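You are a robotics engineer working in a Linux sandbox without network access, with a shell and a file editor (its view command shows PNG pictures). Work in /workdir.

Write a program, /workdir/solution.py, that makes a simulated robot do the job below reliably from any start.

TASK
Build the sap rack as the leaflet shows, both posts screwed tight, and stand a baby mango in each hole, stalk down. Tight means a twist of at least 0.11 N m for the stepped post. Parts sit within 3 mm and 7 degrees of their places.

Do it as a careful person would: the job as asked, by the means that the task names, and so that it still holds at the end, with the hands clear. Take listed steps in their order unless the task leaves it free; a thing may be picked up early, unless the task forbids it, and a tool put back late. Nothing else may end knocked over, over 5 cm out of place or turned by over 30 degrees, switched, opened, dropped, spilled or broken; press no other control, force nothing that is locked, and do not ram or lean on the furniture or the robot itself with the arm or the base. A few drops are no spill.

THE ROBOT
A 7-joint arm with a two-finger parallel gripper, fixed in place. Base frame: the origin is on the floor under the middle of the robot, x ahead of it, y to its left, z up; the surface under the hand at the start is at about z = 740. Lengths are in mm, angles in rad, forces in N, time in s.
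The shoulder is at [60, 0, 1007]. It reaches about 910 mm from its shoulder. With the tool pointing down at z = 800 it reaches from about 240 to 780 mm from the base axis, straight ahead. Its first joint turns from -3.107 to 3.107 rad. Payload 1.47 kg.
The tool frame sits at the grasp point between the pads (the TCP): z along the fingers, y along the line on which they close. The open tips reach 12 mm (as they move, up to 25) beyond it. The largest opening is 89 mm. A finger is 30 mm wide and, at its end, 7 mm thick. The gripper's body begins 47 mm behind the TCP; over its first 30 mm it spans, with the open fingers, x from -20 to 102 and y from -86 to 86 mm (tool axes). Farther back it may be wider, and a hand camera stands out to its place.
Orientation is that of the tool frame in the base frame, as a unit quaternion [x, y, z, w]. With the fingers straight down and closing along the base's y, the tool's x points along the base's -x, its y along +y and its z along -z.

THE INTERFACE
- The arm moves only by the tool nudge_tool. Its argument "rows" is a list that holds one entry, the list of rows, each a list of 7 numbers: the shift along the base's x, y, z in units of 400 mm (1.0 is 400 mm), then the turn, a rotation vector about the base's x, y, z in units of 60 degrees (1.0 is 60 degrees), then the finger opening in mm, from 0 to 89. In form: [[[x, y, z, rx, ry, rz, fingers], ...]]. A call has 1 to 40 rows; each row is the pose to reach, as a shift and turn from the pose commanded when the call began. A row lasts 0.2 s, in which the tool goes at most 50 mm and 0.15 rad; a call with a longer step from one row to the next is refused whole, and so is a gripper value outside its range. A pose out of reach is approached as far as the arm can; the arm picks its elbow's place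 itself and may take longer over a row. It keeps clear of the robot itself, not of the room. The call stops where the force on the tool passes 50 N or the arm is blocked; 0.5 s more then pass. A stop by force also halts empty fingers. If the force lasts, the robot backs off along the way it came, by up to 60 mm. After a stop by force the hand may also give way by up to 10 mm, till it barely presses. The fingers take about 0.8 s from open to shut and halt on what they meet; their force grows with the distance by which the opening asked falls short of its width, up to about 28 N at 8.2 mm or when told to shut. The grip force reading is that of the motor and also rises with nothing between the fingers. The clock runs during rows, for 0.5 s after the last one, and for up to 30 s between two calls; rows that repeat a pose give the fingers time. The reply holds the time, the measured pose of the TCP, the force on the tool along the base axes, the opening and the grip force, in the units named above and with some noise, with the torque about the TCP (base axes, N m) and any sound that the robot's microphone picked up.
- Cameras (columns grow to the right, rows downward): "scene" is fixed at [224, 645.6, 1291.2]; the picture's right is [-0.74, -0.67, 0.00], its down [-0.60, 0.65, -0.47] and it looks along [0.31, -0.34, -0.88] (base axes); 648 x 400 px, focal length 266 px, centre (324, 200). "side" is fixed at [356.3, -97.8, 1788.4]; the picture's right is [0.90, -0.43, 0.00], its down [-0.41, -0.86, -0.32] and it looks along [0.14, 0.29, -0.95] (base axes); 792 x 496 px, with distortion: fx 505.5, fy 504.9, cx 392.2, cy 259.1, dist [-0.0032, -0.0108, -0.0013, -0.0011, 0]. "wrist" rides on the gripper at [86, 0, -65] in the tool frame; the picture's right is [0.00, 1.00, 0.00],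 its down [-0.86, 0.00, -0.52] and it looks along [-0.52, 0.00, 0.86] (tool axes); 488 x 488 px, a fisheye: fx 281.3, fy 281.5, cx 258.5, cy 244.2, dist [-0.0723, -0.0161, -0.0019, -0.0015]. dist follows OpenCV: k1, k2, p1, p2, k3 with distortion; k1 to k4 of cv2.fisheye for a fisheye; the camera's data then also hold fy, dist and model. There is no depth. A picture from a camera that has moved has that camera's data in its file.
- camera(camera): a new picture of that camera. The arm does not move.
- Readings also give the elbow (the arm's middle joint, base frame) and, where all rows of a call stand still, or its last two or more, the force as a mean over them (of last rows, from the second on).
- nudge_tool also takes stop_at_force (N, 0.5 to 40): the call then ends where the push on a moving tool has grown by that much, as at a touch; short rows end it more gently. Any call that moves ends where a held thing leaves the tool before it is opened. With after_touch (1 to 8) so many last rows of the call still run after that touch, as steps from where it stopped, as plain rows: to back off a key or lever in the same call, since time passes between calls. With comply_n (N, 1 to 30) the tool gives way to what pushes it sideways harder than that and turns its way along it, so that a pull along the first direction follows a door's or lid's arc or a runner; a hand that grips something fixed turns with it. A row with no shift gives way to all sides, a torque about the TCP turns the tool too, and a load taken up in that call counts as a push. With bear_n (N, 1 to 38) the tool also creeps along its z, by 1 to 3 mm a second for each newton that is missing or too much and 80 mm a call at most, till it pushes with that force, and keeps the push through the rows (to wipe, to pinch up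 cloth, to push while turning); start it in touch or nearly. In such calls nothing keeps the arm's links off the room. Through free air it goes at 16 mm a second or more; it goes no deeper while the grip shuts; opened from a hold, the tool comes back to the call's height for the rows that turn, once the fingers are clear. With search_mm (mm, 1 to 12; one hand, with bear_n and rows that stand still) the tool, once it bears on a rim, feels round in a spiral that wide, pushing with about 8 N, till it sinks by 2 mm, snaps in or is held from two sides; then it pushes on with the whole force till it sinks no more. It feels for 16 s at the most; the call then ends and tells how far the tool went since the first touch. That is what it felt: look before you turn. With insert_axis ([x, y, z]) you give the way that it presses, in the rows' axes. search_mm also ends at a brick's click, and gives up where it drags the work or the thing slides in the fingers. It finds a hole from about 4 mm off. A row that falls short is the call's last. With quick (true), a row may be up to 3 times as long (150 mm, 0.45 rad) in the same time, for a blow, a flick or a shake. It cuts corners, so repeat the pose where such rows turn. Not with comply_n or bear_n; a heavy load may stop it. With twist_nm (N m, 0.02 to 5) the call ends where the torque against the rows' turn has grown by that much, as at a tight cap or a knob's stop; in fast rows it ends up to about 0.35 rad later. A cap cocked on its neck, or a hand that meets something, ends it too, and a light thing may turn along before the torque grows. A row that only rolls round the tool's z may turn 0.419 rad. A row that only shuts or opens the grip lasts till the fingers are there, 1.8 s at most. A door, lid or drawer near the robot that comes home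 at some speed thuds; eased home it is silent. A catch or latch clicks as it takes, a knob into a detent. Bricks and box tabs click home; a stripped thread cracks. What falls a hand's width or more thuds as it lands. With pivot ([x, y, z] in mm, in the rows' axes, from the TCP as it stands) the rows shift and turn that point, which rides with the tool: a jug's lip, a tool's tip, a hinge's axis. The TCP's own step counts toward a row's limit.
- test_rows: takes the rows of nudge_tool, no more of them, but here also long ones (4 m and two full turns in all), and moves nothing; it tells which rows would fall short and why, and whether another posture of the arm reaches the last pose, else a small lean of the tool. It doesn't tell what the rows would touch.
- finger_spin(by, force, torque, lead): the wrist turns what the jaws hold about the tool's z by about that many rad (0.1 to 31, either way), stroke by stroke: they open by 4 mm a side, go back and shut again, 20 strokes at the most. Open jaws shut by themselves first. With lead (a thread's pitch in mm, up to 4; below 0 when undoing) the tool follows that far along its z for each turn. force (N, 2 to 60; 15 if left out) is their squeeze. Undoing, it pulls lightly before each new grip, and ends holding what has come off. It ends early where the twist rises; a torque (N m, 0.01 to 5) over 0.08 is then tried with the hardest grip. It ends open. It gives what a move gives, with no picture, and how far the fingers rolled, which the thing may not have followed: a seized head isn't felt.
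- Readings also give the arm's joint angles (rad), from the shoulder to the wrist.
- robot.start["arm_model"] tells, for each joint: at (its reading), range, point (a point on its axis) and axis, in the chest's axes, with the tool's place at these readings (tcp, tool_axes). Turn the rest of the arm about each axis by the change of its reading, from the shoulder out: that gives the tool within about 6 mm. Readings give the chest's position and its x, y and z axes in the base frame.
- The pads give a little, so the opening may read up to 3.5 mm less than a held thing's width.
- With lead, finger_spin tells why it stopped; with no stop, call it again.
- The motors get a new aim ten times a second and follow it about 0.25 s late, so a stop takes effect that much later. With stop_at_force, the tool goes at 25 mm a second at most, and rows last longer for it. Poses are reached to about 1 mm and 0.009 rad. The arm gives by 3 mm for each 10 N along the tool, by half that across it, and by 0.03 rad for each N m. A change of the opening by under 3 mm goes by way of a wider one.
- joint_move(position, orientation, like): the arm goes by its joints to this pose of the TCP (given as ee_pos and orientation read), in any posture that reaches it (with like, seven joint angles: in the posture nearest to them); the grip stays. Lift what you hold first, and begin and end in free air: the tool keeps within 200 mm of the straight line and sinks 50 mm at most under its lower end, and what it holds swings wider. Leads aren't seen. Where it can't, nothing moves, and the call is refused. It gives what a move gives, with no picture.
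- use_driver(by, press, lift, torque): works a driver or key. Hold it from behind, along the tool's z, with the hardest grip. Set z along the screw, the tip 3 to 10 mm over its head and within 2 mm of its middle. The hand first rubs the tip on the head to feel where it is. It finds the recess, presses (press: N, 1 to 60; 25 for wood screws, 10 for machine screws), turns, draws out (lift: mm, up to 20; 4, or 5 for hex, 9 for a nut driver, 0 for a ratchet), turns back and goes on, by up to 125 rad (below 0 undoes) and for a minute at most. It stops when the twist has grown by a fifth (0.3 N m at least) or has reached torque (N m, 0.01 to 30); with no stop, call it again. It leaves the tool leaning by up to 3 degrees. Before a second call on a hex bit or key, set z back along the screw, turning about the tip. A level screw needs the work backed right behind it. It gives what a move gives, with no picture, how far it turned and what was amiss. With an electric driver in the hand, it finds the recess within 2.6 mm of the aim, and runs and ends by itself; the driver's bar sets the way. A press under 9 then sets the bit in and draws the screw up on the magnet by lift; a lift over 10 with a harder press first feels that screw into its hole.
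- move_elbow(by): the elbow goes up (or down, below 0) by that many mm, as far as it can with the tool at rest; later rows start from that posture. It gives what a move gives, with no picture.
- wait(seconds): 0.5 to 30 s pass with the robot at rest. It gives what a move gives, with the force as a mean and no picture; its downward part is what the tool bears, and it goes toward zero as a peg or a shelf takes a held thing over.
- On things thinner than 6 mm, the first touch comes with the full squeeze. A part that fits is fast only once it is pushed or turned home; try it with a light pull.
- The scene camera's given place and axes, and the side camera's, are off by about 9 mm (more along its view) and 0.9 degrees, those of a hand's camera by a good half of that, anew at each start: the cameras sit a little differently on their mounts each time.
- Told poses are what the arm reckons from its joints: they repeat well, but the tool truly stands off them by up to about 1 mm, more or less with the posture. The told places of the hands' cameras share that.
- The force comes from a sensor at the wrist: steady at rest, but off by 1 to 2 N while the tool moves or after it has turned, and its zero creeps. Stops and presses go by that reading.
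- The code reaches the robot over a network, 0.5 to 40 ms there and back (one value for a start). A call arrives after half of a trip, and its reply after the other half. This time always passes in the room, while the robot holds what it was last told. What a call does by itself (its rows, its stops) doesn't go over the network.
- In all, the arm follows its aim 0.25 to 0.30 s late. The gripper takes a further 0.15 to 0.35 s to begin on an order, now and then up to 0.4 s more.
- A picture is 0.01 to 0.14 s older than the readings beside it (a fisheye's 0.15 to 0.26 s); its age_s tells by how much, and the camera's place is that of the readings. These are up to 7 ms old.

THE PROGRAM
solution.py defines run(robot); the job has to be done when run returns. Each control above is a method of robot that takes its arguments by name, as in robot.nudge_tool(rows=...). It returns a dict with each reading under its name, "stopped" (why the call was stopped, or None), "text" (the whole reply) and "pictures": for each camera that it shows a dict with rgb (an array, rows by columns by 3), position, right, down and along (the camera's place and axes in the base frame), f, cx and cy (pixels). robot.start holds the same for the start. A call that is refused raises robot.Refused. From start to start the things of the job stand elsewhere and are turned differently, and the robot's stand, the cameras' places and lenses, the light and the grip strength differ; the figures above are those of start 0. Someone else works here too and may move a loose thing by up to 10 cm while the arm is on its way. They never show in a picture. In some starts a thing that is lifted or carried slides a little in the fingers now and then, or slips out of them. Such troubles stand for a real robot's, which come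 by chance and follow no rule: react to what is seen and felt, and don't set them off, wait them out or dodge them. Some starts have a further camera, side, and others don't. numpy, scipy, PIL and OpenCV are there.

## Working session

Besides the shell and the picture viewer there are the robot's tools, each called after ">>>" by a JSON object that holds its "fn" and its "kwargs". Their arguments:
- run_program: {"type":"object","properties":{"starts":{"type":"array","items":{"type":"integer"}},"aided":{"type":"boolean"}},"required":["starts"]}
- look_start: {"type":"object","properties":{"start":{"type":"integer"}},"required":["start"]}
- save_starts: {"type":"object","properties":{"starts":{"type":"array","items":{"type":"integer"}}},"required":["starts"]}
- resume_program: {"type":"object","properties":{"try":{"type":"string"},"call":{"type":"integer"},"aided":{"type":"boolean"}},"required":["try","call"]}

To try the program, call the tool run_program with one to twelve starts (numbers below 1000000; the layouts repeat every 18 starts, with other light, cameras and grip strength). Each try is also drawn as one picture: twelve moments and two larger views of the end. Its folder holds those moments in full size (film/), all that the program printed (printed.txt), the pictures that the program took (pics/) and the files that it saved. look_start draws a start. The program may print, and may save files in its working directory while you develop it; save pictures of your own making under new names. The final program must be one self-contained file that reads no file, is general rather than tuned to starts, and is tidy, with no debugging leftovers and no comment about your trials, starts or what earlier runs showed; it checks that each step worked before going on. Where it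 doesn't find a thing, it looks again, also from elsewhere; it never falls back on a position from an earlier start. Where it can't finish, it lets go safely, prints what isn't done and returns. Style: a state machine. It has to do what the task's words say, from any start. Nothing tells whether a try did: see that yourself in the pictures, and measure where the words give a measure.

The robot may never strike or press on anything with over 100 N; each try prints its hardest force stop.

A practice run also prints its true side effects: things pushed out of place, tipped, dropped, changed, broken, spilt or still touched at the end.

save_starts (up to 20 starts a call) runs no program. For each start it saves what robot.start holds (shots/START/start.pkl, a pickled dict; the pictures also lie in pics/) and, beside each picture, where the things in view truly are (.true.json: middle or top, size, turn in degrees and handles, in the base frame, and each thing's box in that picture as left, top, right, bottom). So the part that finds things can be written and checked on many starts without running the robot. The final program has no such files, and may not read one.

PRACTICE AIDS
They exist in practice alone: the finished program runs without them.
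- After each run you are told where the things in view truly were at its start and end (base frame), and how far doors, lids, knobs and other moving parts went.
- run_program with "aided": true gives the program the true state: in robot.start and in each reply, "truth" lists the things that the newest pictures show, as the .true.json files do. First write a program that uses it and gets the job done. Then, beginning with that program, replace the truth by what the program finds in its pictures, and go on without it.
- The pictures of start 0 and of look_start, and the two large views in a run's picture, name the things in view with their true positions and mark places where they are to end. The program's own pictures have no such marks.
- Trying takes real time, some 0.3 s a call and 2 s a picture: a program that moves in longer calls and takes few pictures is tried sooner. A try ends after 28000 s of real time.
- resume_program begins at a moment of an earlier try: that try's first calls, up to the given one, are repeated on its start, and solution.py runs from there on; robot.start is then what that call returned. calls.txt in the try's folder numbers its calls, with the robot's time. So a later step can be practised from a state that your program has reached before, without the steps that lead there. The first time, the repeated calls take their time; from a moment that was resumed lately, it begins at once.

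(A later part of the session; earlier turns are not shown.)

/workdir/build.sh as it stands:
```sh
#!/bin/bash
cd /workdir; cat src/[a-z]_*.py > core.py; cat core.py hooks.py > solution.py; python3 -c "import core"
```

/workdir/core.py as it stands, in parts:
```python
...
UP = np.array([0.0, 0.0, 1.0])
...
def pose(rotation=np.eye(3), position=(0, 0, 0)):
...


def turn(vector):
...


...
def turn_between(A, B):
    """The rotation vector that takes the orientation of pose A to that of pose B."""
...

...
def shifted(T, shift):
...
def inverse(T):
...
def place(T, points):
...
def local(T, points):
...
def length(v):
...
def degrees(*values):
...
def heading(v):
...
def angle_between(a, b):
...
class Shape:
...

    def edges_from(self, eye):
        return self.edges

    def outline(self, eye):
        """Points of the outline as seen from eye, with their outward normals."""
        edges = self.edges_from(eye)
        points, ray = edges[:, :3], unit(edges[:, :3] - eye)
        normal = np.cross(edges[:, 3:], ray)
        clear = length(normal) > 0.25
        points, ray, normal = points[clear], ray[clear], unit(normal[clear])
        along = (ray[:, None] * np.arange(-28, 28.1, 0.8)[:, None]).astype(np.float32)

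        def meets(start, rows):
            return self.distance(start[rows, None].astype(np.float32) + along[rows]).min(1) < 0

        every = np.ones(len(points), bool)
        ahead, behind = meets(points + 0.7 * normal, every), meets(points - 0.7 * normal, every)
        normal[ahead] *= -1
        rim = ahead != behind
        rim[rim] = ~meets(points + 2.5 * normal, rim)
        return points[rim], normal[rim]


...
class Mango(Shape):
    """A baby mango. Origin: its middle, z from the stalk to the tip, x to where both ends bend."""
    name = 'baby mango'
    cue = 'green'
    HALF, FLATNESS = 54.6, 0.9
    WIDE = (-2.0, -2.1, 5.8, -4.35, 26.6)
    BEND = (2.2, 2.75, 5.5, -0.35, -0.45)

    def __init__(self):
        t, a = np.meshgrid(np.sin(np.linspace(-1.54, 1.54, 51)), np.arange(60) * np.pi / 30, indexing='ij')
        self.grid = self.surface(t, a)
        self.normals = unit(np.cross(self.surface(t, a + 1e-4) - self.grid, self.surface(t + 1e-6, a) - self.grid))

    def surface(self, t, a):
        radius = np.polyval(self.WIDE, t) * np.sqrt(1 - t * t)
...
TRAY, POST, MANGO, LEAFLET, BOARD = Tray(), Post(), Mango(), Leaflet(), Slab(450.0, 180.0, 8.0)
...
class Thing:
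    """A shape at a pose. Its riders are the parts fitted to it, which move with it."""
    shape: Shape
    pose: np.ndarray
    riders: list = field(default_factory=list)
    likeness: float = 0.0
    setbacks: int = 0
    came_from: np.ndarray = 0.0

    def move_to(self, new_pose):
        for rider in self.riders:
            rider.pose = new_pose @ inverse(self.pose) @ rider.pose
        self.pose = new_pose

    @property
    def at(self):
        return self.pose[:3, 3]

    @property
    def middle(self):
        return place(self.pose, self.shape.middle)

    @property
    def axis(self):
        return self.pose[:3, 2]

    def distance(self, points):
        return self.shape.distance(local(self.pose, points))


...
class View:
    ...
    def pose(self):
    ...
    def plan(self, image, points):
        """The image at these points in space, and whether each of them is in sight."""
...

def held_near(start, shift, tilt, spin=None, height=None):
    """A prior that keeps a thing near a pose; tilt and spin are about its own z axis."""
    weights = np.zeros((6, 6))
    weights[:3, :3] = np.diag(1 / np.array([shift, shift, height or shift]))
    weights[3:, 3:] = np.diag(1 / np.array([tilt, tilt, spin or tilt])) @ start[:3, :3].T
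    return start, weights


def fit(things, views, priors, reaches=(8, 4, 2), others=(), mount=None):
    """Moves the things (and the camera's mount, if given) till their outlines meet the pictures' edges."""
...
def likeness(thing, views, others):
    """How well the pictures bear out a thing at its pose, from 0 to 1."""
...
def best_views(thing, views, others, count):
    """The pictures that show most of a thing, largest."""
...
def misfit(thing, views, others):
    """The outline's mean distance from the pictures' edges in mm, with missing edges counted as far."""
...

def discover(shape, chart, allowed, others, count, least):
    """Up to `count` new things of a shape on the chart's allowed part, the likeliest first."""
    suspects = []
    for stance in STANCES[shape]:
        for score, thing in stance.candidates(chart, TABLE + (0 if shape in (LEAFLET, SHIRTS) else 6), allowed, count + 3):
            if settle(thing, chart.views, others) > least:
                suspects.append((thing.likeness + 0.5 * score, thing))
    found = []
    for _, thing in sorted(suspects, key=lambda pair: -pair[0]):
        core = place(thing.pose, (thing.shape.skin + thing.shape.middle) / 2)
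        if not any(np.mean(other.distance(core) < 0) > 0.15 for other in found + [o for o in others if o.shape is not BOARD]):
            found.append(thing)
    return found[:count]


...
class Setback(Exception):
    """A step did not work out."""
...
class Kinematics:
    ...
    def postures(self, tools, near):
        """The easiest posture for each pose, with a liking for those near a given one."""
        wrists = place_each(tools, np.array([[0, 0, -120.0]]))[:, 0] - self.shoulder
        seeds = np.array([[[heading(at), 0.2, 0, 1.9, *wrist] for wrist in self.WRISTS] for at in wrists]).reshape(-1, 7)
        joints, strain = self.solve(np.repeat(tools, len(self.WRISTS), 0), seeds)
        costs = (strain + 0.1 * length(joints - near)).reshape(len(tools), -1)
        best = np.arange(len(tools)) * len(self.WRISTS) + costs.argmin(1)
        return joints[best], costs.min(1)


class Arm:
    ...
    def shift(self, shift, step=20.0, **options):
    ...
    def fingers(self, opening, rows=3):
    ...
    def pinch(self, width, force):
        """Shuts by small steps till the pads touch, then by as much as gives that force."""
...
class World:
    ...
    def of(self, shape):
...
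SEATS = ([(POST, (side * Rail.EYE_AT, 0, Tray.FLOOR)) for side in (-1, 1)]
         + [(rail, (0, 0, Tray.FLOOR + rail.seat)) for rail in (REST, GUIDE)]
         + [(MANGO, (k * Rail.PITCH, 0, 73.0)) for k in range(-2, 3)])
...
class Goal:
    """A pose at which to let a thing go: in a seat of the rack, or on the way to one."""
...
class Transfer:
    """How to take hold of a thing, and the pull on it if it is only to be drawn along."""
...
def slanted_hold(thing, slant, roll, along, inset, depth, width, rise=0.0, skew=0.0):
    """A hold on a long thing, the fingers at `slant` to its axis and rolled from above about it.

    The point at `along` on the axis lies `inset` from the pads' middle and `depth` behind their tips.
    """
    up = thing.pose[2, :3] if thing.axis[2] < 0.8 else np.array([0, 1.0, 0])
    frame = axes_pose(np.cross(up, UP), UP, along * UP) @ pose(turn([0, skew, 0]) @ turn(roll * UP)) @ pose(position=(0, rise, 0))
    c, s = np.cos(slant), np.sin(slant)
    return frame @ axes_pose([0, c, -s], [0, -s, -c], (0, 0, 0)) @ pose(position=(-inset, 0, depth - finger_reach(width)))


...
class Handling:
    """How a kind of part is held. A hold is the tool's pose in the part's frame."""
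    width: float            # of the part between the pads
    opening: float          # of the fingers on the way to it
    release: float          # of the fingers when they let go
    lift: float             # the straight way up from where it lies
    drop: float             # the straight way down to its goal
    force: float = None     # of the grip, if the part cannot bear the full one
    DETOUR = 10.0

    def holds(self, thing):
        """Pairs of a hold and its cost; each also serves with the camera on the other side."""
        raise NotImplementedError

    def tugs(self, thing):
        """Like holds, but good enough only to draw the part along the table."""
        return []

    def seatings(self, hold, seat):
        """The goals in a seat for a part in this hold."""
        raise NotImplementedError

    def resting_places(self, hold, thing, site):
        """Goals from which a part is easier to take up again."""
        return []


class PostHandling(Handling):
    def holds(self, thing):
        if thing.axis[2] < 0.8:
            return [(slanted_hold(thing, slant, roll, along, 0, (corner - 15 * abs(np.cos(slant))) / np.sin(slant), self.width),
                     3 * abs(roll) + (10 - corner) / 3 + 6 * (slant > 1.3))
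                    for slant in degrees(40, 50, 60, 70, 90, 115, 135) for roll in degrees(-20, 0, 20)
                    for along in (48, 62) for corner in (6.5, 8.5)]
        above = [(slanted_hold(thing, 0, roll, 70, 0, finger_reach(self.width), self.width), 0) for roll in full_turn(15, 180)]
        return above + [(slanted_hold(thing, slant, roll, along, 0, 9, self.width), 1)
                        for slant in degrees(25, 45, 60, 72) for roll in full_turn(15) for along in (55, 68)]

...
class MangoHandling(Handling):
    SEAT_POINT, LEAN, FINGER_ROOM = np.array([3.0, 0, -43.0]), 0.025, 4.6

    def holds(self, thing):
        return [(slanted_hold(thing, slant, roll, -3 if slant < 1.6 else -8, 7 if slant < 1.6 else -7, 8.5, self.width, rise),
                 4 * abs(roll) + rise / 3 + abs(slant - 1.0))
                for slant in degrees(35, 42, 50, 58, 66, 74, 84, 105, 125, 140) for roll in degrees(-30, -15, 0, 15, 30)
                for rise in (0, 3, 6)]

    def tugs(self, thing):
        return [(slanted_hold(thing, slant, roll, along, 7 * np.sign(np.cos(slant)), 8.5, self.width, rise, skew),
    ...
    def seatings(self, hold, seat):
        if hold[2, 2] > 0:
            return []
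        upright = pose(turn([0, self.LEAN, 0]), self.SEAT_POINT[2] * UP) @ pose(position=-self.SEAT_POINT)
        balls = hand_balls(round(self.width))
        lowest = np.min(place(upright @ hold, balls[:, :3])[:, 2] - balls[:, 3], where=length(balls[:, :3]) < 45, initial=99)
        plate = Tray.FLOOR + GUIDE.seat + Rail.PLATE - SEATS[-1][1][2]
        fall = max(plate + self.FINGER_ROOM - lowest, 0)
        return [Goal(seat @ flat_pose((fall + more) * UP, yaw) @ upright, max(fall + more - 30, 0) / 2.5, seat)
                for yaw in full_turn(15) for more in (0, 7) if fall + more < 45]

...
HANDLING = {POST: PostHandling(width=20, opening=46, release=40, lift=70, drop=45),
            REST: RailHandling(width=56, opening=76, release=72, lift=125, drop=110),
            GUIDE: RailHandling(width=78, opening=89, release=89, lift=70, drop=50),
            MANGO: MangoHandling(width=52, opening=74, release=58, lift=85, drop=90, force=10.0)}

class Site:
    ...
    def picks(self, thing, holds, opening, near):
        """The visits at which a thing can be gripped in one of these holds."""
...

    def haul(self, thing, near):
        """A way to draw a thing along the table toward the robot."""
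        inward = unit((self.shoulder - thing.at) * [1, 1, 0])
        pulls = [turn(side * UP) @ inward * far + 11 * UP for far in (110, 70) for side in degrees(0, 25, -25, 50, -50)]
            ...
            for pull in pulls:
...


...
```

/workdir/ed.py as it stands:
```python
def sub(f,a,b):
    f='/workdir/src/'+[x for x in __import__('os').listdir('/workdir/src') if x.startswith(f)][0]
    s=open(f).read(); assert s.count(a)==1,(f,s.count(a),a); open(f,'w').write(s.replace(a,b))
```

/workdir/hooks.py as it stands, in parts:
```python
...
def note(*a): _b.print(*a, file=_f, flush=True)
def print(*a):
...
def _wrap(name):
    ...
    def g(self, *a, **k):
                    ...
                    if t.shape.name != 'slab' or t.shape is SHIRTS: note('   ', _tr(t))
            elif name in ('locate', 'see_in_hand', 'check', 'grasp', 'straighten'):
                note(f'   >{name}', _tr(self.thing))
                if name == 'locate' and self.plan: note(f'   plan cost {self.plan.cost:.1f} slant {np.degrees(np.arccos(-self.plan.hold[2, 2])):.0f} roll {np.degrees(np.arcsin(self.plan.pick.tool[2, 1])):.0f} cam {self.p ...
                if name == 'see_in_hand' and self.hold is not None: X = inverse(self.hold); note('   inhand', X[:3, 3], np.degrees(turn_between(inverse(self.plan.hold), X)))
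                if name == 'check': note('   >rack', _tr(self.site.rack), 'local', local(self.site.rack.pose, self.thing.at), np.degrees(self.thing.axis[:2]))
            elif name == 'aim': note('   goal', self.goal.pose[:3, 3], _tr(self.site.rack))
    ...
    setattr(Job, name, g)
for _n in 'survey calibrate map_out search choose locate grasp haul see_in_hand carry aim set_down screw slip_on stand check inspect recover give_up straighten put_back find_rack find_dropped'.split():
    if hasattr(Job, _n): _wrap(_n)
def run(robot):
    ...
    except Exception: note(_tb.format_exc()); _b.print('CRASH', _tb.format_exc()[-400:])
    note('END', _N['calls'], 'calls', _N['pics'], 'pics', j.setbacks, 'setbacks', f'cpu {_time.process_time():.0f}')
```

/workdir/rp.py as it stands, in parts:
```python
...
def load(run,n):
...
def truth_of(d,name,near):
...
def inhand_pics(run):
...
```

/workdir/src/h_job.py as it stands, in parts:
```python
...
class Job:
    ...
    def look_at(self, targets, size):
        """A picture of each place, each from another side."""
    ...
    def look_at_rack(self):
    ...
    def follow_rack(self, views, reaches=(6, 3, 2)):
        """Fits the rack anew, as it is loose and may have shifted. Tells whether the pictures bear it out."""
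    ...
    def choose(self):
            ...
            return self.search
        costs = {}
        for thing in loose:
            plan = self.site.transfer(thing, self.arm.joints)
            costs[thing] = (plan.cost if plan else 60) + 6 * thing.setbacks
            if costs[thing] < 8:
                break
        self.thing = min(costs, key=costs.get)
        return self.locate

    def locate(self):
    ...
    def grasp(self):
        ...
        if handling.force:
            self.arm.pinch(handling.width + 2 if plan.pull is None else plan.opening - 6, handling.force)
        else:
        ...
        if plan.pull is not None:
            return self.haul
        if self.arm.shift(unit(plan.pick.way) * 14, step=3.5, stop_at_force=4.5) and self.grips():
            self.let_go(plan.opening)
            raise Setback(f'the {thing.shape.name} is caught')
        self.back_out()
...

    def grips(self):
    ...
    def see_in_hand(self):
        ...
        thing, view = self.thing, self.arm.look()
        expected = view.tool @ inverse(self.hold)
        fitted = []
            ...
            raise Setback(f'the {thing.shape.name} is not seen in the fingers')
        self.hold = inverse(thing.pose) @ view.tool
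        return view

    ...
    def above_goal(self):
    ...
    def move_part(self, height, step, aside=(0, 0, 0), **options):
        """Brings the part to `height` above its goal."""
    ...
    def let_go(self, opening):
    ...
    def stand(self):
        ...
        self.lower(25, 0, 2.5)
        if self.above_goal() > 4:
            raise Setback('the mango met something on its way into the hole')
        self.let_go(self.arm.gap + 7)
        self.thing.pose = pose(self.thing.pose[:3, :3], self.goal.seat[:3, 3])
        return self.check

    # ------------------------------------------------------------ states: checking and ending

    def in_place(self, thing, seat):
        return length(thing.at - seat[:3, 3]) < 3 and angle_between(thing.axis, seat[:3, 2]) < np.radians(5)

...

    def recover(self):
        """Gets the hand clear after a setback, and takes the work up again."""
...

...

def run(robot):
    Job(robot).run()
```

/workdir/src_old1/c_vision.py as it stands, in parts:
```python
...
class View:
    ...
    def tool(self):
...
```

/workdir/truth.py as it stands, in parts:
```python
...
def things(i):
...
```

View /workdir/v/a.png

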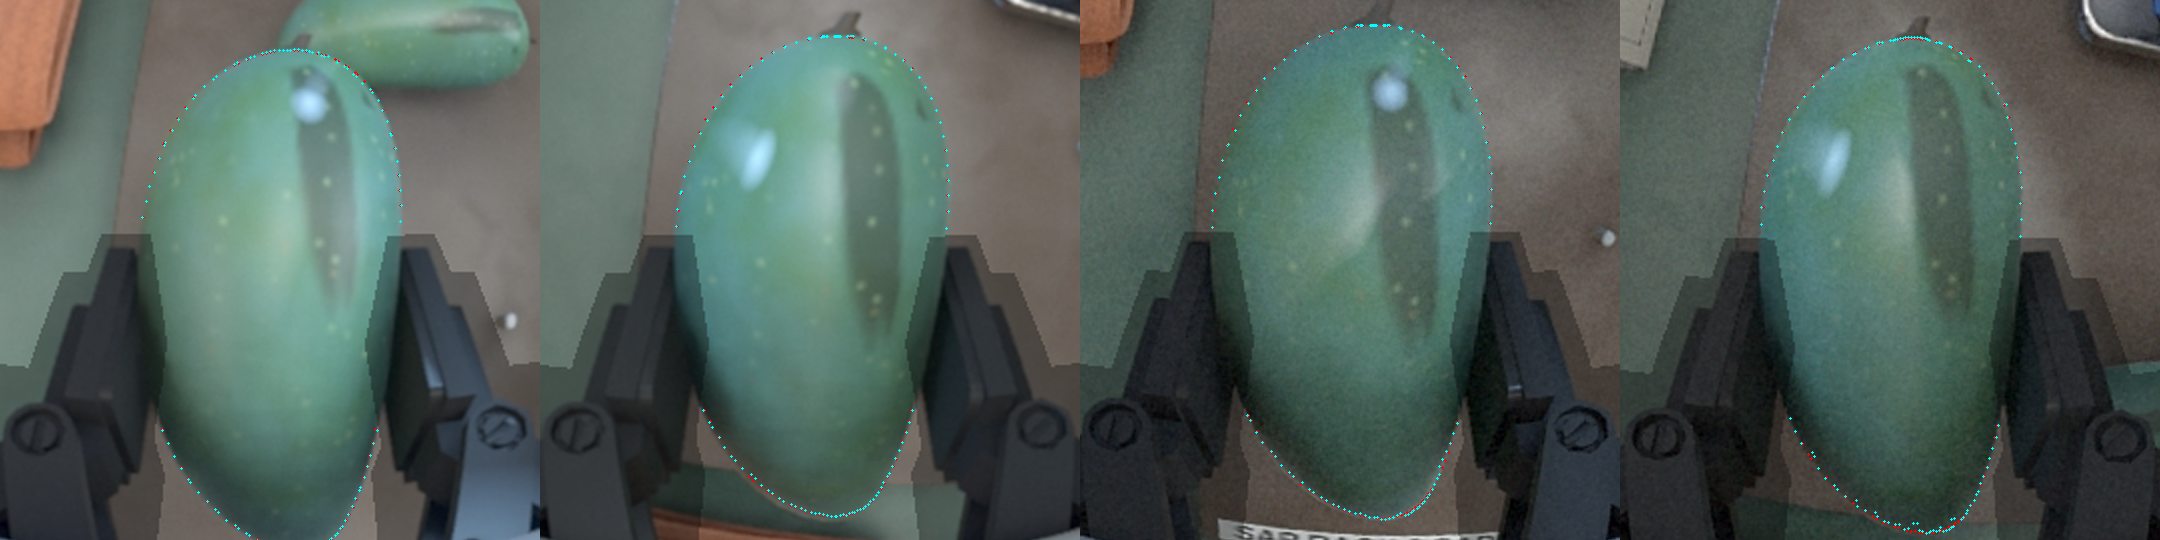

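```bash
cd /workdir && cat > /tmp/e.py <<'EOF'
import sys; sys.path.insert(0,'/workdir')
from ed import sub
sub('b', """    def edges_from(self, eye):
        return self.edges
""", """    def gripped(self, across, gap):
        \"\"\"The shape as it is between pads that close along `across`.\"\"\"
        return self

    def edges_from(self, eye):
        return self.edges
""")
sub('b', """    def outline(self, eye):
        points, normals = self.grid""", """    def gripped(self, across, gap):
        squeezed, depth = Mango(), self.grid @ across
        squeezed.grid = self.grid - max(1 - gap / np.ptp(depth), 0) * (depth - (depth.max() + depth.min()) / 2)[..., None] * across
        return squeezed

    def outline(self, eye):
        points, normals = self.grid""")
sub('d', """def discover(""", """def fit_in_hand(shape, hold, view, gap, others):
    \"\"\"The part between the pads as the picture shows it. It may have slid, or swung about their axis.\"\"\"
    shape, fitted = shape.gripped(hold[:3, 1], gap), []
    weights = np.diag(1 / np.array([1.5, 1, 1.5, 0.02, 0.04, 0.02])) @ np.kron(np.eye(2), view.tool[:3, :3].T)
    for slide, swing in [(0, 0), (0, 0.25), (0, -0.25), (12, 0), (0, 0.55), (0, -0.55)]:
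        thing = Thing(shape, shifted(view.tool @ pose(turn([0, swing, 0])) @ inverse(hold), -slide * UP))
        for reaches in ((14, 7), (4, 3)):
            fit([thing], [view], [(thing.pose, weights)], reaches, others)
        thing.likeness = likeness(thing, [view], others)
        fitted.append(thing)
        if thing.likeness > 0.75:
            break
    return max(fitted, key=lambda thing: thing.likeness)


def discover(""")
s=open('/workdir/src/h_job.py').read()
a=s.index("        expected = view.tool @ inverse(self.hold)"); b=s.index("        self.hold = inverse(thing.pose) @ view.tool")
s=s[:a]+'''        seen = fit_in_hand(thing.shape, self.hold, view, self.arm.gap, self.world.things)
        thing.likeness = seen.likeness
        if not self.grips() or seen.likeness < 0.7 * self.SURE:
            raise Setback(f'the {thing.shape.name} is not seen in the fingers')
        thing.pose = seen.pose
'''+s[b:]
open('/workdir/src/h_job.py','w').write(s)
EOF
python3 /tmp/e.py; ./build.sh; cat > t17.py <<'EOF'
from rp import *
for run in sys.argv[1:]:
    last=-9
    for n,name in inhand_pics(run):
        if name!='baby mango': continue
        d=load(run,n)
        if n-last>1: hold=h0=d['hold']; print()
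        last=n
        t=fit_in_hand(MANGO,hold,d['view'],d['gap'],d['world']); tr=truth_of(d,name,t.at); p0=d['tool']@inverse(h0)
        tl=lambda T: np.degrees(np.arccos(abs(T[2,1])))
        print(n,f'lk{t.likeness:.2f}','err',t.at-tr['centre'],'prior err',p0[:3,3]-tr['centre'],'rot',np.degrees(turn_between(p0,t.pose)@d['tool'][:3,:3]),f"tilt {tl(t.pose):.1f} prior {tl(p0):.1f} true {min(tr['tilt'],180-tr['tilt'])}")
        hold=inverse(t.pose)@d['tool']
EOF
python3 t17.py 017_start1 017_start2
```

```text
47 lk0.71 err [ 0.8 -0.8 -1.3] prior err [-0.2  0.  -1. ] rot [ 0.3 -0.2  0.8] tilt 6.7 prior 6.5 true 6
48 lk0.79 err [-0.7  0.   2.2] prior err [1.5 1.  0.7] rot [-0.1  3.   0.7] tilt 82.2 prior 85.2 true 85
49 lk0.79 err [-0.7 -0.1  1.1] prior err [1.1 0.9 0.6] rot [-0.2  2.1  0.7] tilt 84.9 prior 87.1 true 87

56 lk0.94 err [-1.  -0.9 -0.3] prior err [-0.4  0.2 -1.3] rot [0.5 4.7 0.2] tilt 10.2 prior 5.7 true 6
57 lk0.83 err [-1.8 -1.   1.1] prior err [-0.3  1.5  0.1] rot [ 0.6  6.3 -0.2] tilt 40.6 prior 41.3 true 43
58 lk0.83 err [-1.8 -1.   1.1] prior err [-0.3  1.5  0.1] rot [ 0.5  6.3 -0.3] tilt 40.4 prior 41.3 true 43
59 lk0.96 err [1.4 0.9 0.6] prior err [-0.7 -0.7  0.5] rot [ 0.4  3.3 -0.2] tilt 75.0 prior 78.2 true 78
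60 lk0.89 err [1.6 0.8 1.4] prior err [-1.2 -0.3  0.3] rot [ 0.8  5.6 -0.1] tilt 70.6 prior 76.2 true 76

67 lk0.88 err [-0.7  0.7  0.2] prior err [ 0.   1.4 -0.2] rot [ 0.1  3.4 -0. ] tilt 9.9 prior 6.5 true 6
68 lk0.81 err [-0.3 -1.5 -1.1] prior err [1.5 0.2 0.4] rot [-0.4  1.5  0.6] tilt 81.3 prior 82.8 true 83
69 lk0.92 err [-1.  -0.6 -0.5] prior err [ 1.3 -0.6  1.1] rot [-0.5  1.5  0.5] tilt 79.5 prior 81.0 true 81
70 lk0.94 err [-1.2 -0.6 -1.2] prior err [ 1.2 -0.5  0.2] rot [-0.7  1.2  0.4] tilt 79.3 prior 80.5 true 81
71 lk0.93 err [-1.2 -0.6 -1.2] prior err [ 1.2 -0.5  0.2] rot [-0.9  1.2  0.3] tilt 79.3 prior 80.5 true 81

55 lk0.70 err [ 1.2 -0.3 -1.2] prior err [ 1.6  0.3 -1.4] rot [-1.3  0.8 -1.2] tilt 6.6 prior 7.5 true 6
56 lk0.85 err [ 0.3 -0.1  0.5] prior err [1.  0.9 0.2] rot [-1.3  1.7 -1. ] tilt 89.1 prior 89.3 true 90
57 lk0.81 err [0.2 0.1 0.5] prior err [ 0.7  1.3 -0.2] rot [-1.4  2.  -0.8] tilt 85.6 prior 87.5 true 87

64 lk0.98 err [ 0.4 -0.4  0.7] prior err [ 0.1  0.1 -0.2] rot [ 0.1  2.8 -1.4] tilt 8.7 prior 6.0 true 6
65 lk0.97 err [ 0.4 -0.4  0.3] prior err [ 0.1  0.1 -0.3] rot [-0.4  2.5 -1.7] tilt 8.5 prior 6.0 true 6
66 lk0.89 err [-0.2  0.2 -0.9] prior err [ 0.1  0.3 -0.3] rot [-1.  -0.9 -0.7] tilt 41.2 prior 40.8 true 42

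71 lk0.90 err [-0.   0.6 -0.1] prior err [ 0.2  0.4 -0.8] rot [ 0.6  3.6 -0.9] tilt 9.5 prior 6.1 true 6
72 lk0.91 err [-0.1 -0.3 -1.8] prior err [-0.2  0.1  2.4] rot [-0.5  2.1 -0.4] tilt 74.3 prior 76.4 true 74
73 lk0.91 err [-0.  -0.9 -1.7] prior err [ 0.  -0.5  2.8] rot [-1.   1.4 -0.4] tilt 73.4 prior 74.9 true 72
74 lk0.90 err [ 0.1 -0.2 -1.9] prior err [-0.   0.2  2.5] rot [-1.4  0.6 -0.4] tilt 71.6 prior 72.4 true 70
75 lk0.95 err [2.5 0.4 0.1] prior err [ 0.2 -0.5  2.8] rot [-0.7  3.8 -0.6] tilt 64.5 prior 68.3 true 66
76 lk0.95 err [ 1.8  1.  -0.1] prior err [-0.6 -0.7  2.4] rot [-0.5  3.7 -0.6] tilt 63.8 prior 67.5 true 66
77 lk0.91 err [-0.3 -1.9 -1.2] prior err [0.4 0.1 2.3] rot [-0.6  2.2 -0. ] tilt 66.0 prior 68.2 true 66

82 lk1.00 err [ 0.7 -0.3  0.5] prior err [ 0.5 -0.2 -0.7] rot [ 0.1  2.1 -0.3] tilt 7.6 prior 5.7 true 6
83 lk0.87 err [-0.3 -1.  -1.7] prior err [ 1.2 -0.3  0. ] rot [-0.3  1.3 -0. ] tilt 80.5 prior 81.8 true 81
```

```bash
cd /workdir && cat > /tmp/e.py <<'EOF'
import sys; sys.path.insert(0,'/workdir')
from ed import sub
sub('b', "max(1 - gap / np.ptp(depth), 0)", "max(1 - (gap + 0.6) / np.ptp(depth), 0)")
sub('b', """    HALF, FLATNESS = 54.6, 0.9
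""", """    HALF, FLATNESS = 54.6, 0.9
    SEAT_POINT = np.array([3.0, 0, -43.0])      # the middle of the girth on which it sits in a hole
""")
sub('b', """    setbacks: int = 0
""", """    setbacks: int = 0
    straightenings: int = 0
""")
sub('b', """    def distance(self, points):
        return self.shape""", """    @property
    def stands(self):
        return self.axis[2] > 0.8

    def distance(self, points):
        return self.shape""")
sub('c', '''def held_near(start, shift, tilt, spin=None, height=None):
    """A prior that keeps a thing near a pose; tilt and spin are about its own z axis."""
    weights = np.zeros((6, 6))
    weights[:3, :3] = np.diag(1 / np.array([shift, shift, height or shift]))
''', '''def held_near(start, shift, tilt, spin=None, height=None, pivot=(0, 0, 0)):
    """A prior that keeps a thing near a pose: its point `pivot` in place, and its tilt and spin about its own z axis."""
    weights = np.zeros((6, 6))
    weights[:3] = np.hstack([np.eye(3), np.cross(np.eye(3), start[:3, :3] @ pivot).T]) / np.array([[shift], [shift], [height or shift]])
''')
sub('d', """def fit_in_hand(""", """def seated_mango(seat, spin, lean=(0, 0, 0)):
    \"\"\"The pose of a mango in a seat, turned by `spin` and leaning by a rotation vector.\"\"\"
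    return seat @ pose(turn(lean) @ turn(spin * UP) @ turn([0, 0.04, 0]), Mango.SEAT_POINT[2] * UP) @ pose(position=-Mango.SEAT_POINT)


def spin_in(seat, thing):
    return heading(thing.pose[:3, 0] @ seat[:3, :3])


def settle_in_seat(mango, seat, views, others):
    \"\"\"Fits a mango that stands in a hole, trying the ways it may lean. Gives its likeness.\"\"\"
    spin, fitted = spin_in(seat, mango), []
    leans = [(0, 0, 0), (0.16, 0, 0), (-0.16, 0, 0), (0, 0.16, 0), (0, -0.16, 0)]
    for turned, lean in itertools.product((0, np.pi / 2, -np.pi / 2, np.pi), leans):
        mango.pose = seated_mango(seat, spin + turned, lean)
        fit([mango], views, [held_near(mango.pose, 1.5, 0.15, 0.4, 2, Mango.SEAT_POINT)], (8, 4, 2), others)
        fitted.append((misfit(mango, views, others), mango.pose))
        if lean == leans[-1] and min(error for error, _ in fitted) < 0.6:
            break
    mango.pose = min(fitted, key=lambda pair: pair[0])[1]
    mango.likeness = likeness(mango, views, others)
    return mango.likeness


def fit_in_hand(""")
sub('e', "costs = (strain + 0.1 * length(joints - near))", "costs = (strain + 0.3 * length(joints - near))")
sub('g', """    up = thing.pose[2, :3] if thing.axis[2] < 0.8 else np.array([0, 1.0, 0])""", """    up = np.array([0, 1.0, 0]) if thing.stands else thing.pose[2, :3]""")
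sub('g', """    def holds(self, thing):
        if thing.axis[2] < 0.8:""", """    def holds(self, thing):
        if not thing.stands:""")
sub('g', """        if thing.axis[2] < 0.8:
            goals +=""", """        if not thing.stands:
            goals +=""")
sub('g', """    SEAT_POINT, LEAN, FINGER_ROOM = np.array([3.0, 0, -43.0]), 0.025, 4.6
""", """    FINGER_ROOM = 4.6
""")
sub('g', """        upright = pose(turn([0, self.LEAN, 0]), self.SEAT_POINT[2] * UP) @ pose(position=-self.SEAT_POINT)
""", """        upright = seated_mango(pose(), 0)
""")
sub('g', """    force: float = None     # of the grip, if the part cannot bear the full one
""", """    force: float = None     # of the grip, if the part cannot bear the full one
    doubt: float = 0.0      # a picture must show it to have slid by more than this to be believed
""")
sub('g', "drop=90, force=10.0)", "drop=90, force=10.0, doubt=3.5)")
sub('g', """    def haul(self, thing, near):""", """    def by_the_top(self, mango, near):
        \"\"\"A way to take hold of a mango that stands in a hole.\"\"\"
        holds = [(pose(position=(1, 0, 0)) @ slanted_hold(mango, 0, roll, along, 0, 0, 46), (along - 19) / 1.5)
                 for roll in full_turn(10, 180) for along in (19, 21, 23, 25, 28, 31)]
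        for pick in self.picks(mango, holds, 60, near)[:1]:
            return Transfer(mango, pick, inverse(mango.pose) @ pick.tool, 60, pick.cost)
        return None

    def nearest_seat(self, thing):
        seats = [self.rack.pose @ pose(position=at) for shape, at in SEATS if shape is thing.shape]
        return min(seats, key=lambda seat: length(seat[:3, 3] - thing.at))

    def haul(self, thing, near):""")
sub('h', """        thing.pose = seen.pose
        self.hold = inverse(thing.pose) @ view.tool
""", """        thing.pose = view.tool @ inverse(self.hold)
        if max(length(seen.at - thing.at), 35 * length(turn_between(thing.pose, seen.pose))) > HANDLING[thing.shape].doubt:
            thing.pose, self.hold = seen.pose, inverse(seen.pose) @ view.tool
""")
sub('h', """            self.arm.pinch(handling.width + 2 if plan.pull is None else plan.opening - 6, handling.force)""",
 """            self.arm.pinch(plan.opening - 6 if plan.pull is not None else handling.width + 2 - 5 * thing.stands, handling.force)""")
sub('h', """            return self.haul
""", """            return self.haul
        if thing.shape is MANGO and thing.stands:
            return self.straighten
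""")
sub('h', """        if self.above_goal() > 4:
            raise Setback('the mango met something on its way into the hole')
        self.let_go(self.arm.gap + 7)
        self.thing.pose = pose(self.thing.pose[:3, :3], self.goal.seat[:3, 3])
        return self.check
""", """        if self.above_goal() > 12:
            raise Setback('the mango met something on its way into the hole')
        self.let_go(self.arm.gap + 7)
        self.thing.pose = seated_mango(self.goal.seat, spin_in(self.goal.seat, self.thing))
        return self.check_mango

    def straighten(self):
        \"\"\"Eases a leaning mango up in its hole, turns it upright and seats it again.\"\"\"
        seat = self.site.nearest_seat(self.thing)
        self.goal = Goal(seated_mango(seat, spin_in(seat, self.thing)), 0, seat)
        self.arm.shift(6 * UP, step=2)
        self.move_part(7, 2)
        self.move_part(5, 1)
        self.move_part(-2, 0.7, stop_at_force=1.2)
        self.way_out = shifted(self.arm.pose, 60 * UP)
        self.let_go(self.arm.gap + 10)
        return self.check_mango
""")
s=open('/workdir/src/h_job.py').read()
a=s.index("    def in_place("); b=s.index("    def recover(self)")
s=s[:a]+'''    def in_place(self, thing):
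        seat = self.site.nearest_seat(thing)
        return length(thing.at - seat[:3, 3]) < 2.6 and angle_between(thing.axis, seat[:3, 2]) < np.radians(5.5)

    def accept(self, thing):
        self.site.rack.riders.append(thing)
        self.follow_rack(self.views)
        self.planner.whim = 0.0
        return self.choose

    def check(self):
        """Looks whether a post or a rail sits in its place, and where the rack is now."""
        thing, rack, others = self.thing, self.site.rack, self.world.things
        seat = inverse(rack.pose) @ self.goal.seat
        self.arm.fingers(89, rows=1)
        self.views = self.look_at_rack()
        if thing.shape is not POST:
            self.follow_rack(self.views)
            fit([thing], self.views, [held_near(thing.pose, 5, 0.1, 0.3)], (8, 4, 2), others)
            thing.likeness = likeness(thing, self.views, others)
            if thing.likeness < self.SURE or not self.in_place(thing):
                raise Setback(f'the {thing.shape.name} does not sit right')
        thing.pose = rack.pose @ seat
        return self.accept(thing)

    def check_mango(self):
        """Looks whether a mango stands upright in its hole."""
        mango = self.thing
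        self.arm.fingers(89, rows=1)
        self.views = self.look_at([mango.at + 15 * UP] * 2, 150)
        self.follow_rack(self.views)
        if settle_in_seat(mango, self.site.nearest_seat(mango), self.views, self.world.things) < self.SURE:
            raise Setback('the mango is not seen in its hole')
        if not self.in_place(mango) and mango.straightenings < 4:
            mango.straightenings += 1
            self.plan = self.site.by_the_top(mango, self.arm.joints)
            if self.plan:
                return self.grasp
        return self.accept(mango)

    def inspect(self):
        """Has a last look at the whole rack, and lifts the hand clear."""
        rack = self.site.rack
        self.views = self.look_at([place(rack.pose, (x, 0, 90)) for x in (-110, 0, 110)], 170)
        if not self.follow_rack(self.views):
            return self.choose
        for mango in self.world.of(MANGO):
            views = best_views(mango, self.views, self.world.things, 2)
            mango.likeness = likeness(mango, views, self.world.things)
            if mango in rack.riders and mango.likeness < self.SURE and self.rounds < self.MOST_ROUNDS:
                rack.riders.remove(mango)
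                self.thing = mango
                return self.check_mango
        self.arm.shift(60 * UP)
        askew = sum(not self.in_place(thing) for thing in rack.riders)
        print(f'The sap rack is built and filled, but {askew} mango(es) still lean.' if askew else 'The sap rack is built and filled.')
        return None

'''+s[b:]
s=s.replace("""        self.thing = min(costs, key=costs.get)
        return self.locate
""","""        self.thing = min(costs, key=costs.get)
        return self.locate
""")
s=s.replace("""        costs = {}
        for thing in loose:
""","""        costs = {}
        for thing in loose:
            if thing.shape is MANGO and thing.stands:
                self.thing = thing
                return self.check_mango
""")
s=s.replace("""self.world.things) < self.SURE:
            raise Setback('the mango is not seen in its hole')""","""self.world.things) < self.SURE:
            self.world.things.remove(mango)
            raise Setback('the mango is not seen in its hole')""")
open('/workdir/src/h_job.py','w').write(s)
s=open('/workdir/hooks.py').read()
s=s.replace("stand check inspect","stand check check_mango inspect").replace("'see_in_hand', 'check', 'grasp', 'straighten')","'see_in_hand', 'check', 'check_mango', 'grasp', 'straighten')").replace("if name == 'check': note","if name[:5] == 'check': note").replace("np.arccos(-self.plan.hold[2, 2])","np.arccos(np.clip(-self.plan.hold[2, 2], -1, 1))")
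s=s.replace("    note('END'","    note('END'").replace("def run(robot):","def run(robot):\n    _N['truth'] = robot.start.get('truth') or []")
open('/workdir/hooks.py','w').write(s)
EOF
python3 /tmp/e.py; ./build.sh; cat > t18.py <<'EOF'
from rp import *
import time
for run,ns in (('017_start1',(50,51)),('017_start1',(61,62)),('017_start2',(58,59)),('017_start2',(84,85))):
    D=[load(run,n) for n in ns]; W=D[0]['world']; m=[t for t in W if t.shape is MANGO and length(t.at-D[0]['cur'].at)<.1][0]
    rack=[t for t in W if t.shape is TRAY][0]; seat=min([rack.pose@pose(position=at) for s,at in SEATS if s is MANGO],key=lambda s:length(s[:3,3]-m.at))
    t0=time.time(); V=[d['view'] for d in D]; lk=settle_in_seat(m,seat,V,W); tr=truth_of(D[0],'baby mango',m.at)
    print(f'{time.time()-t0:.1f}s lk{lk:.2f} misfit {misfit(m,V,W):.2f}',m.at-tr['centre'],local(seat,m.at),np.degrees(m.axis[:2]),f'{np.degrees(np.arccos(m.pose[2,1])):.1f}',tr['tilt'],tr['yaw'],'seatpt',local(seat,place(m.pose,Mango.SEAT_POINT)))
EOF
python3 t18.py; python3 t17.py 017_start1 | cut -c1-200 | awk 'NF' | sed 's/prior err.*rot/rot/' | head -13
```

```text
0.3s lk0.92 misfit 0.30 [ 0.5  0.1 -0.3] [ 2.3 -6.3 -0.4] [-9.3 -7.5] 101.4 102 40.0 seatpt [  0.3   2.  -42.6]
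0.2s lk0.87 misfit 0.42 [0.5 0.7 0.2] [-4.2 -5.7 -0.2] [-10.5  -5.9] 77.9 77 31.0 seatpt [  1.2   2.4 -42.2]
0.2s lk0.79 misfit 0.48 [-0.6 -0.3 -0.7] [ 3.1 -6.9 -0.7] [-8.4 -8. ] 101.0 103 45.0 seatpt [  0.4   0.9 -43. ]
1.1s lk0.70 misfit 0.68 [ 0.5 -0.1 -1.9] [ 5.9  0.5 -0.6] [ 4.3 -2.4] 87.2 87 148.0 seatpt [ -0.5   0.4 -43.2]
47 lk0.72 err [-0.4  0.6 -1.6] rot [ 0.  -1.3  0.6] tilt 7.7 prior 6.5 true 6
48 lk0.78 err [-0.4  0.3  0.8] rot [-0.2  2.   0.8] tilt 83.2 prior 85.2 true 85
49 lk0.79 err [-0.4  0.1 -0. ] rot [-0.3  1.4  0.7] tilt 85.6 prior 87.1 true 87
56 lk0.94 err [-0.6 -0.4 -0.9] rot [0.2 2.8 0.3] tilt 8.3 prior 5.7 true 6
57 lk0.83 err [-1.2 -0.5  0.5] rot [ 0.2  4.1 -0.1] tilt 40.6 prior 41.3 true 43
58 lk0.82 err [-1.2 -0.4  0.4] rot [ 0.1  4.2 -0.2] tilt 40.4 prior 41.3 true 43
59 lk0.96 err [ 1.   0.6 -0.1] rot [ 0.   1.4 -0.1] tilt 76.8 prior 78.2 true 78
60 lk0.90 err [1.1 0.7 0.6] rot [0.5 3.8 0.1] tilt 72.5 prior 76.2 true 76
67 lk0.87 err [-0.5  0.5 -0.7] rot [-0.1  2.   0.1] tilt 8.5 prior 6.5 true 6
68 lk0.78 err [ 0.2 -0.8 -1.4] rot [-0.5  0.1  0.8] tilt 82.6 prior 82.8 true 83
69 lk0.92 err [-0.3 -0.3 -0.8] rot [-0.6  0.3  0.8] tilt 80.7 prior 81.0 true 81
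70 lk0.93 err [-0.5 -0.2 -1.5] rot [-0.7 -0.1  0.7] tilt 80.6 prior 80.5 true 81
71 lk0.93 err [-0.4 -0.2 -1.5] rot [-0.8 -0.2  0.6] tilt 80.6 prior 80.5 true 81
```

```bash
cd /workdir && cat > sm.sh <<'EOF'
#!/bin/bash
# summary of runs: states sequence + checks
for d in /workdir/runs/$1*; do f=$d/log.txt; echo "--- $(basename $d): $(tail -1 $f)"
grep -n '^==\|PRINT' $f | sed 's/ after #[0-9]*//; s/== //; s/PRINT Setback//' | grep -v ':choose\|:grasp\|:carry\|:survey\|:calibrate\|:recover' | cut -c1-70| sed 's/check_mango/cm/; s/locate/L/; s/straighten/STR/' | tr '\n' ' '; echo
[ -n "$2" ] && grep -A1 '>check_mango' $f | grep -v '^--' | sed 's/.*lk\(....\) | err \(.*\) true y.* t\(.*\)/\1 \2 t\3/' | paste - - | sed 's/\t.*local/ local/; s/  */ /g'
done
EOF
chmod +x sm.sh
```

```text
(no output)
```

>>> {"fn": "run_program", "kwargs": {"starts": [1,2], "aided": true}}

```text
start 1: the program ran to its end; ended at 1526 s after 939 calls; force stops 0; side effects: none; picture: runs/019_start1/film.png
truly, at the start (base frame, mm): rest rail middle [428.0, 131.0, 765.0], turned -45.0 degrees; guide rail middle [601.0, 304.0, 765.0], turned -45.0 degrees; baby mango middle [353.0, 534.0, 771.0], turned -37.0 degrees; baby mango middle [233.0, 484.0, 771.0], turned 50.0 degrees; baby mango middle [201.0, 361.0, 771.0], turned 127.0 degrees; baby mango middle [824.0, 50.0, 771.0], turned 140.0 degrees; baby mango middle [686.0, -96.0, 771.0], turned -57.0 degrees; stepped post middle [322.0, 150.0, 799.0], turned -154.0 degrees; stepped post middle [576.0, -95.0, 799.0], turned -177.0 degrees; drip tray middle [509.0, 212.0, 756.0], turned -45.0 degrees; sap rack board middle [509.0, 212.0, 749.0], turned -45.0 degrees
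truly, at the end (base frame, mm): rest rail middle [509.0, 212.0, 783.0], turned -45.0 degrees; guide rail middle [508.0, 212.0, 841.0], turned -45.0 degrees; baby mango middle [509.0, 211.0, 820.0], turned 5.0 degrees; baby mango middle [562.0, 158.0, 821.0], turned -45.0 degrees; baby mango middle [622.0, 107.0, 821.0], turned -123.0 degrees; baby mango middle [402.0, 320.0, 820.0], turned 127.0 degrees; baby mango middle [456.0, 267.0, 820.0], turned -48.0 degrees; stepped post middle [362.0, 359.0, 803.0], turned -121.0 degrees; stepped post middle [656.0, 65.0, 803.0], turned -158.0 degrees; drip tray middle [509.0, 212.0, 756.0], turned -45.0 degrees; sap rack board middle [509.0, 212.0, 749.0], turned -45.0 degrees; sap rack leaflet middle [768.0, 388.0, 873.0], turned -41.0 degrees
Setback: the baby mango is not where it was.
The sap rack is built and filled, but 1 mango(es) still lean.

start 2: the program ran to its end; ended at 1623 s after 1044 calls; force stops 0; side effects: none; picture: runs/019_start2/film.png
truly, at the start (base frame, mm): rest rail middle [463.0, 166.0, 765.0], turned -45.0 degrees; guide rail middle [636.0, 340.0, 765.0], turned -45.0 degrees; baby mango middle [388.0, 569.0, 771.0], turned -37.0 degrees; baby mango middle [269.0, 519.0, 771.0], turned 50.0 degrees; baby mango middle [237.0, 396.0, 771.0], turned 127.0 degrees; baby mango middle [860.0, 85.0, 771.0], turned 140.0 degrees; baby mango middle [722.0, -60.0, 771.0], turned -57.0 degrees; stepped post middle [166.0, 460.0, 799.0], turned 59.0 degrees; stepped post middle [824.0, -97.0, 799.0], turned 139.0 degrees; drip tray middle [544.0, 248.0, 756.0], turned -45.0 degrees; sap rack board middle [544.0, 248.0, 749.0], turned -45.0 degrees
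truly, at the end (base frame, mm): rest rail middle [544.0, 248.0, 783.0], turned -45.0 degrees; guide rail middle [543.0, 247.0, 841.0], turned -45.0 degrees; baby mango middle [540.0, 244.0, 821.0], turned 10.0 degrees; baby mango middle [654.0, 143.0, 821.0], turned -89.0 degrees; baby mango middle [595.0, 194.0, 820.0], turned -32.0 degrees; baby mango middle [436.0, 355.0, 820.0], turned -59.0 degrees; baby mango middle [490.0, 303.0, 820.0], turned -44.0 degrees; stepped post middle [397.0, 395.0, 803.0], turned 42.0 degrees; stepped post middle [691.0, 100.0, 803.0], turned 14.0 degrees; drip tray middle [544.0, 248.0, 756.0], turned -45.0 degrees; sap rack board middle [544.0, 248.0, 749.0], turned -45.0 degrees; sap rack leaflet middle [738.0, 521.0, 873.0], turned -45.0 degrees
Setback: the stepped post is not where it was.
Setback: the stepped post is not where it was.
Setback: the stepped post is not seen in the fingers.
Setback: the stepped post is not where it was.
Setback: the rack is not where it was.
Setback: the rack is not where it was.
Not done. Still to be put in place: baby mango
```

```bash
cd /workdir; ./sm.sh 019 1
```

```text
--- 019_start1: END 939 calls 185 pics 1 setbacks cpu 142
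29:map_out 45:L 74:screw 83:check 92:L 124:screw 134:check 143:L 172:slip_on 178:check 187:L 217:slip_on 223:check 232:L 269:stand 275:cm 297:STR 305:cm 318:: the baby mango is not where it was. 322:L 360:stand 366:cm 387:STR 395:cm 416:STR 424:cm 433:cm 442:L 478:stand 484:cm 506:STR 514:cm 535:STR 543:cm 563:STR 571:cm 592:STR 600:cm 609:L 645:stand 651:cm 673:STR 681:cm 690:L 726:set_down 732:L 767:stand 773:cm 794:STR 802:cm 811:inspect 818:cm 839:STR 847:cm 856:inspect 863:cm 884:STR 892:cm 913:STR 921:cm 930:inspect 937:cm 946:inspect 953:cm 974:STR 982:cm 1002:STR 1010:cm 1019:inspect 1026:cm 1035:inspect 1042:cm 1051:inspect 1058:cm 1067:inspect 1075:PRINT The sap rack is built and filled, but 1 mango(es) still lea 
0.88 [-0.6 0.5 -1.5] t104 local [152. -6.9 71.8] [-12.4 -6.2]
0.64 [ 0.8 -1.2 -0.9] t89 local [154.8 0.8 72.8] [-3. 5.5]
0.78 [ 0.7 0.2 -0.4] t85 local [76. 4.4 73.3] [1.1 7.5]
0.72 [ 2.4 -1. -2.5] t89 local [79. 1.4 71.1] [-1.5 3.9]
0.74 [-0.4 0. -0.7] t90 local [76.2 0.1 73.1] [-2.6 2.5]
0.74 [-0.1 -1.3 -0.2] t90 local [153.1 0.1 73.3] [-1.6 4.8]
0.82 [ 0.5 -0.4 -1.1] t103 local [ 2. -6.6 71.9] [-10.8 -7.7]
0.78 [ 2. -0.1 -0.6] t88 local [ 1.7 3. 73.2] [-3.4 6.5]
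0.70 [ 1.1 0.2 -2.1] t88 local [ 1.4 2.1 71.7] [-0.5 1.8]
0.65 [ 1.2 -0.8 -0.6] t89 local [ 0.9 1.3 72.2] [-3.7 4.8]
0.72 [-0.3 -0.9 -0.4] t93 local [ 1.2 -1.1 72.5] [-3.8 -0.1]
0.85 [ 0.5 0.1 -0.6] t104 local [-73.9 -5.7 72.3] [-10.2 -8.3]
0.76 [-0.4 -0.6 -0.6] t90 local [-75.3 0.5 73.4] [-2.8 3.3]
0.88 [ 0.1 -0.3 -0.2] t86 local [-152.4 -1.5 72.5] [-1. -6.2]
0.69 [-0.1 -0.4 -0.7] t91 local [-152.3 1.4 72.1] [ 1.3 -2.6]
0.68 [ 0.4 -0.8 -1.6] t89 local [-74.8 2.2 72.3] [-1.8 4.8]
0.68 [-0.3 -0. -0.8] t90 local [-75.8 1. 73.2] [-2.7 3.3]
0.66 [ 0.3 -2.2 -0.8] t90 local [154. -0.1 73. ] [-4.2 6.6]
0.72 [ 1.7 -0.4 -1.9] t89 local [154.1 1.5 71.8] [-1.5 2.4]
0.68 [ 0.1 0.6 -1.4] t84 local [153.7 3.8 72.3] [3.2 4.5]
0.67 [ 0.6 0.6 -0.3] t90 local [75.8 0.3 73.5] [-3.9 2.7]
0.65 [ 1.3 -0.8 -1.8] t89 local [-74.9 2.2 72. ] [-2.2 4.8]
0.65 [ 0.3 0.1 -1.7] t88 local [-75.6 2.6 72.4] [-1.9 2.7]
0.63 [ 0.5 -1.1 -0.3] t88 local [-75.3 1.3 73. ] [-4. 6.7]
0.84 [ 0. 0.5 -0.3] t91 local [-152.2 1.1 72.6] [ 3.1 -3.4]
0.85 [-0. 0.5 -0.7] t80 local [153.8 6.3 73.1] [5.1 7.6]
0.74 [ 0.4 0. -0.3] t88 local [-75.7 2. 72.8] [-2.8 3. ]
--- 019_start2: END 1044 calls 235 pics 7 setbacks cpu 201
31:map_out 47:L 85:screw 95:check 104:L 118:: the stepped post is not where it was. 122:L 137:: the stepped post is not where it was. 141:L 168:: the stepped post is not seen in the fingers. 170:put_back 176:L 186:L 200:: the stepped post is not where it was. 204:L 241:set_down 247:L 276:screw 286:check 295:L 324:slip_on 330:check 339:L 369:slip_on 375:check 384:L 417:stand 423:cm 446:STR 454:cm 463:L 498:stand 504:cm 525:STR 533:cm 554:STR 562:cm 583:STR 591:cm 600:L 636:stand 642:cm 665:STR 673:cm 682:L 716:stand 722:cm 743:STR 751:cm 760:L 798:set_down 804:L 843:stand 849:cm 858:find_rack 866:inspect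 874:find_rack 880:inspect 888:find_rack 894:inspect 902:find_rack 912:: the rack is not where it was. 915:find_rack 923:inspect 931:find_rack 941:: the rack is not where it was. 944:find_rack 952:inspect 960:find_rack 966:inspect 974:find_rack 984:inspect 992:find_rack 1002:inspect 1009:cm 1030:: the fingers missed the baby mango. 1032:find_dropped 1055:find_rack 1062:search 1090:search 1117:search 1144:search 1172:search 1204:search 1232:L 1241:give_up 1242:PRINT Not done. Still to be put in place: baby mango 
0.91 [-0.2 0.7 -1. ] t97 local [74. -3.1 72. ] [-8.9 3.3]
0.68 [-0.4 0. -0.9] t91 local [75.7 -0.5 72.5] [-3.5 4.2]
0.85 [-0.3 -0.4 -0.7] t97 local [151.5 -3.9 73.3] [-8.6 0.3]
0.72 [ 0.2 -1.5 -0.9] t90 local [154.4 -0. 73.2] [-3.9 6.1]
0.78 [ 1.6 -0.1 -1.6] t84 local [154.9 4. 72.8] [1.4 6.3]
0.69 [ 1.1 0.4 -2.1] t88 local [153.5 1.6 72.4] [-0.9 2.6]
0.86 [-0.6 0.5 -0.9] t103 local [-0.3 -6.9 72.3] [-12.5 -4.9]
0.66 [ 0. 0.3 -0.7] t91 local [ 0.8 0.1 73.6] [-3.8 3.1]
0.85 [-0.1 0.6 -0.3] t101 local [-71.7 -5.8 72.7] [-6. -8.6]
0.71 [-0.3 -0.1 -1.3] t89 local [-75.4 0.9 73.1] [-2.6 3.6]
0.68 [-0.6 0.4 -1.2] t90 local [-151.8 -0.1 72.5] [-1.8 4.6]
0.75 [ 0.2 0.9 -0.4] t94 local [74. -0.6 72.7] [-5.4 5.9]
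```

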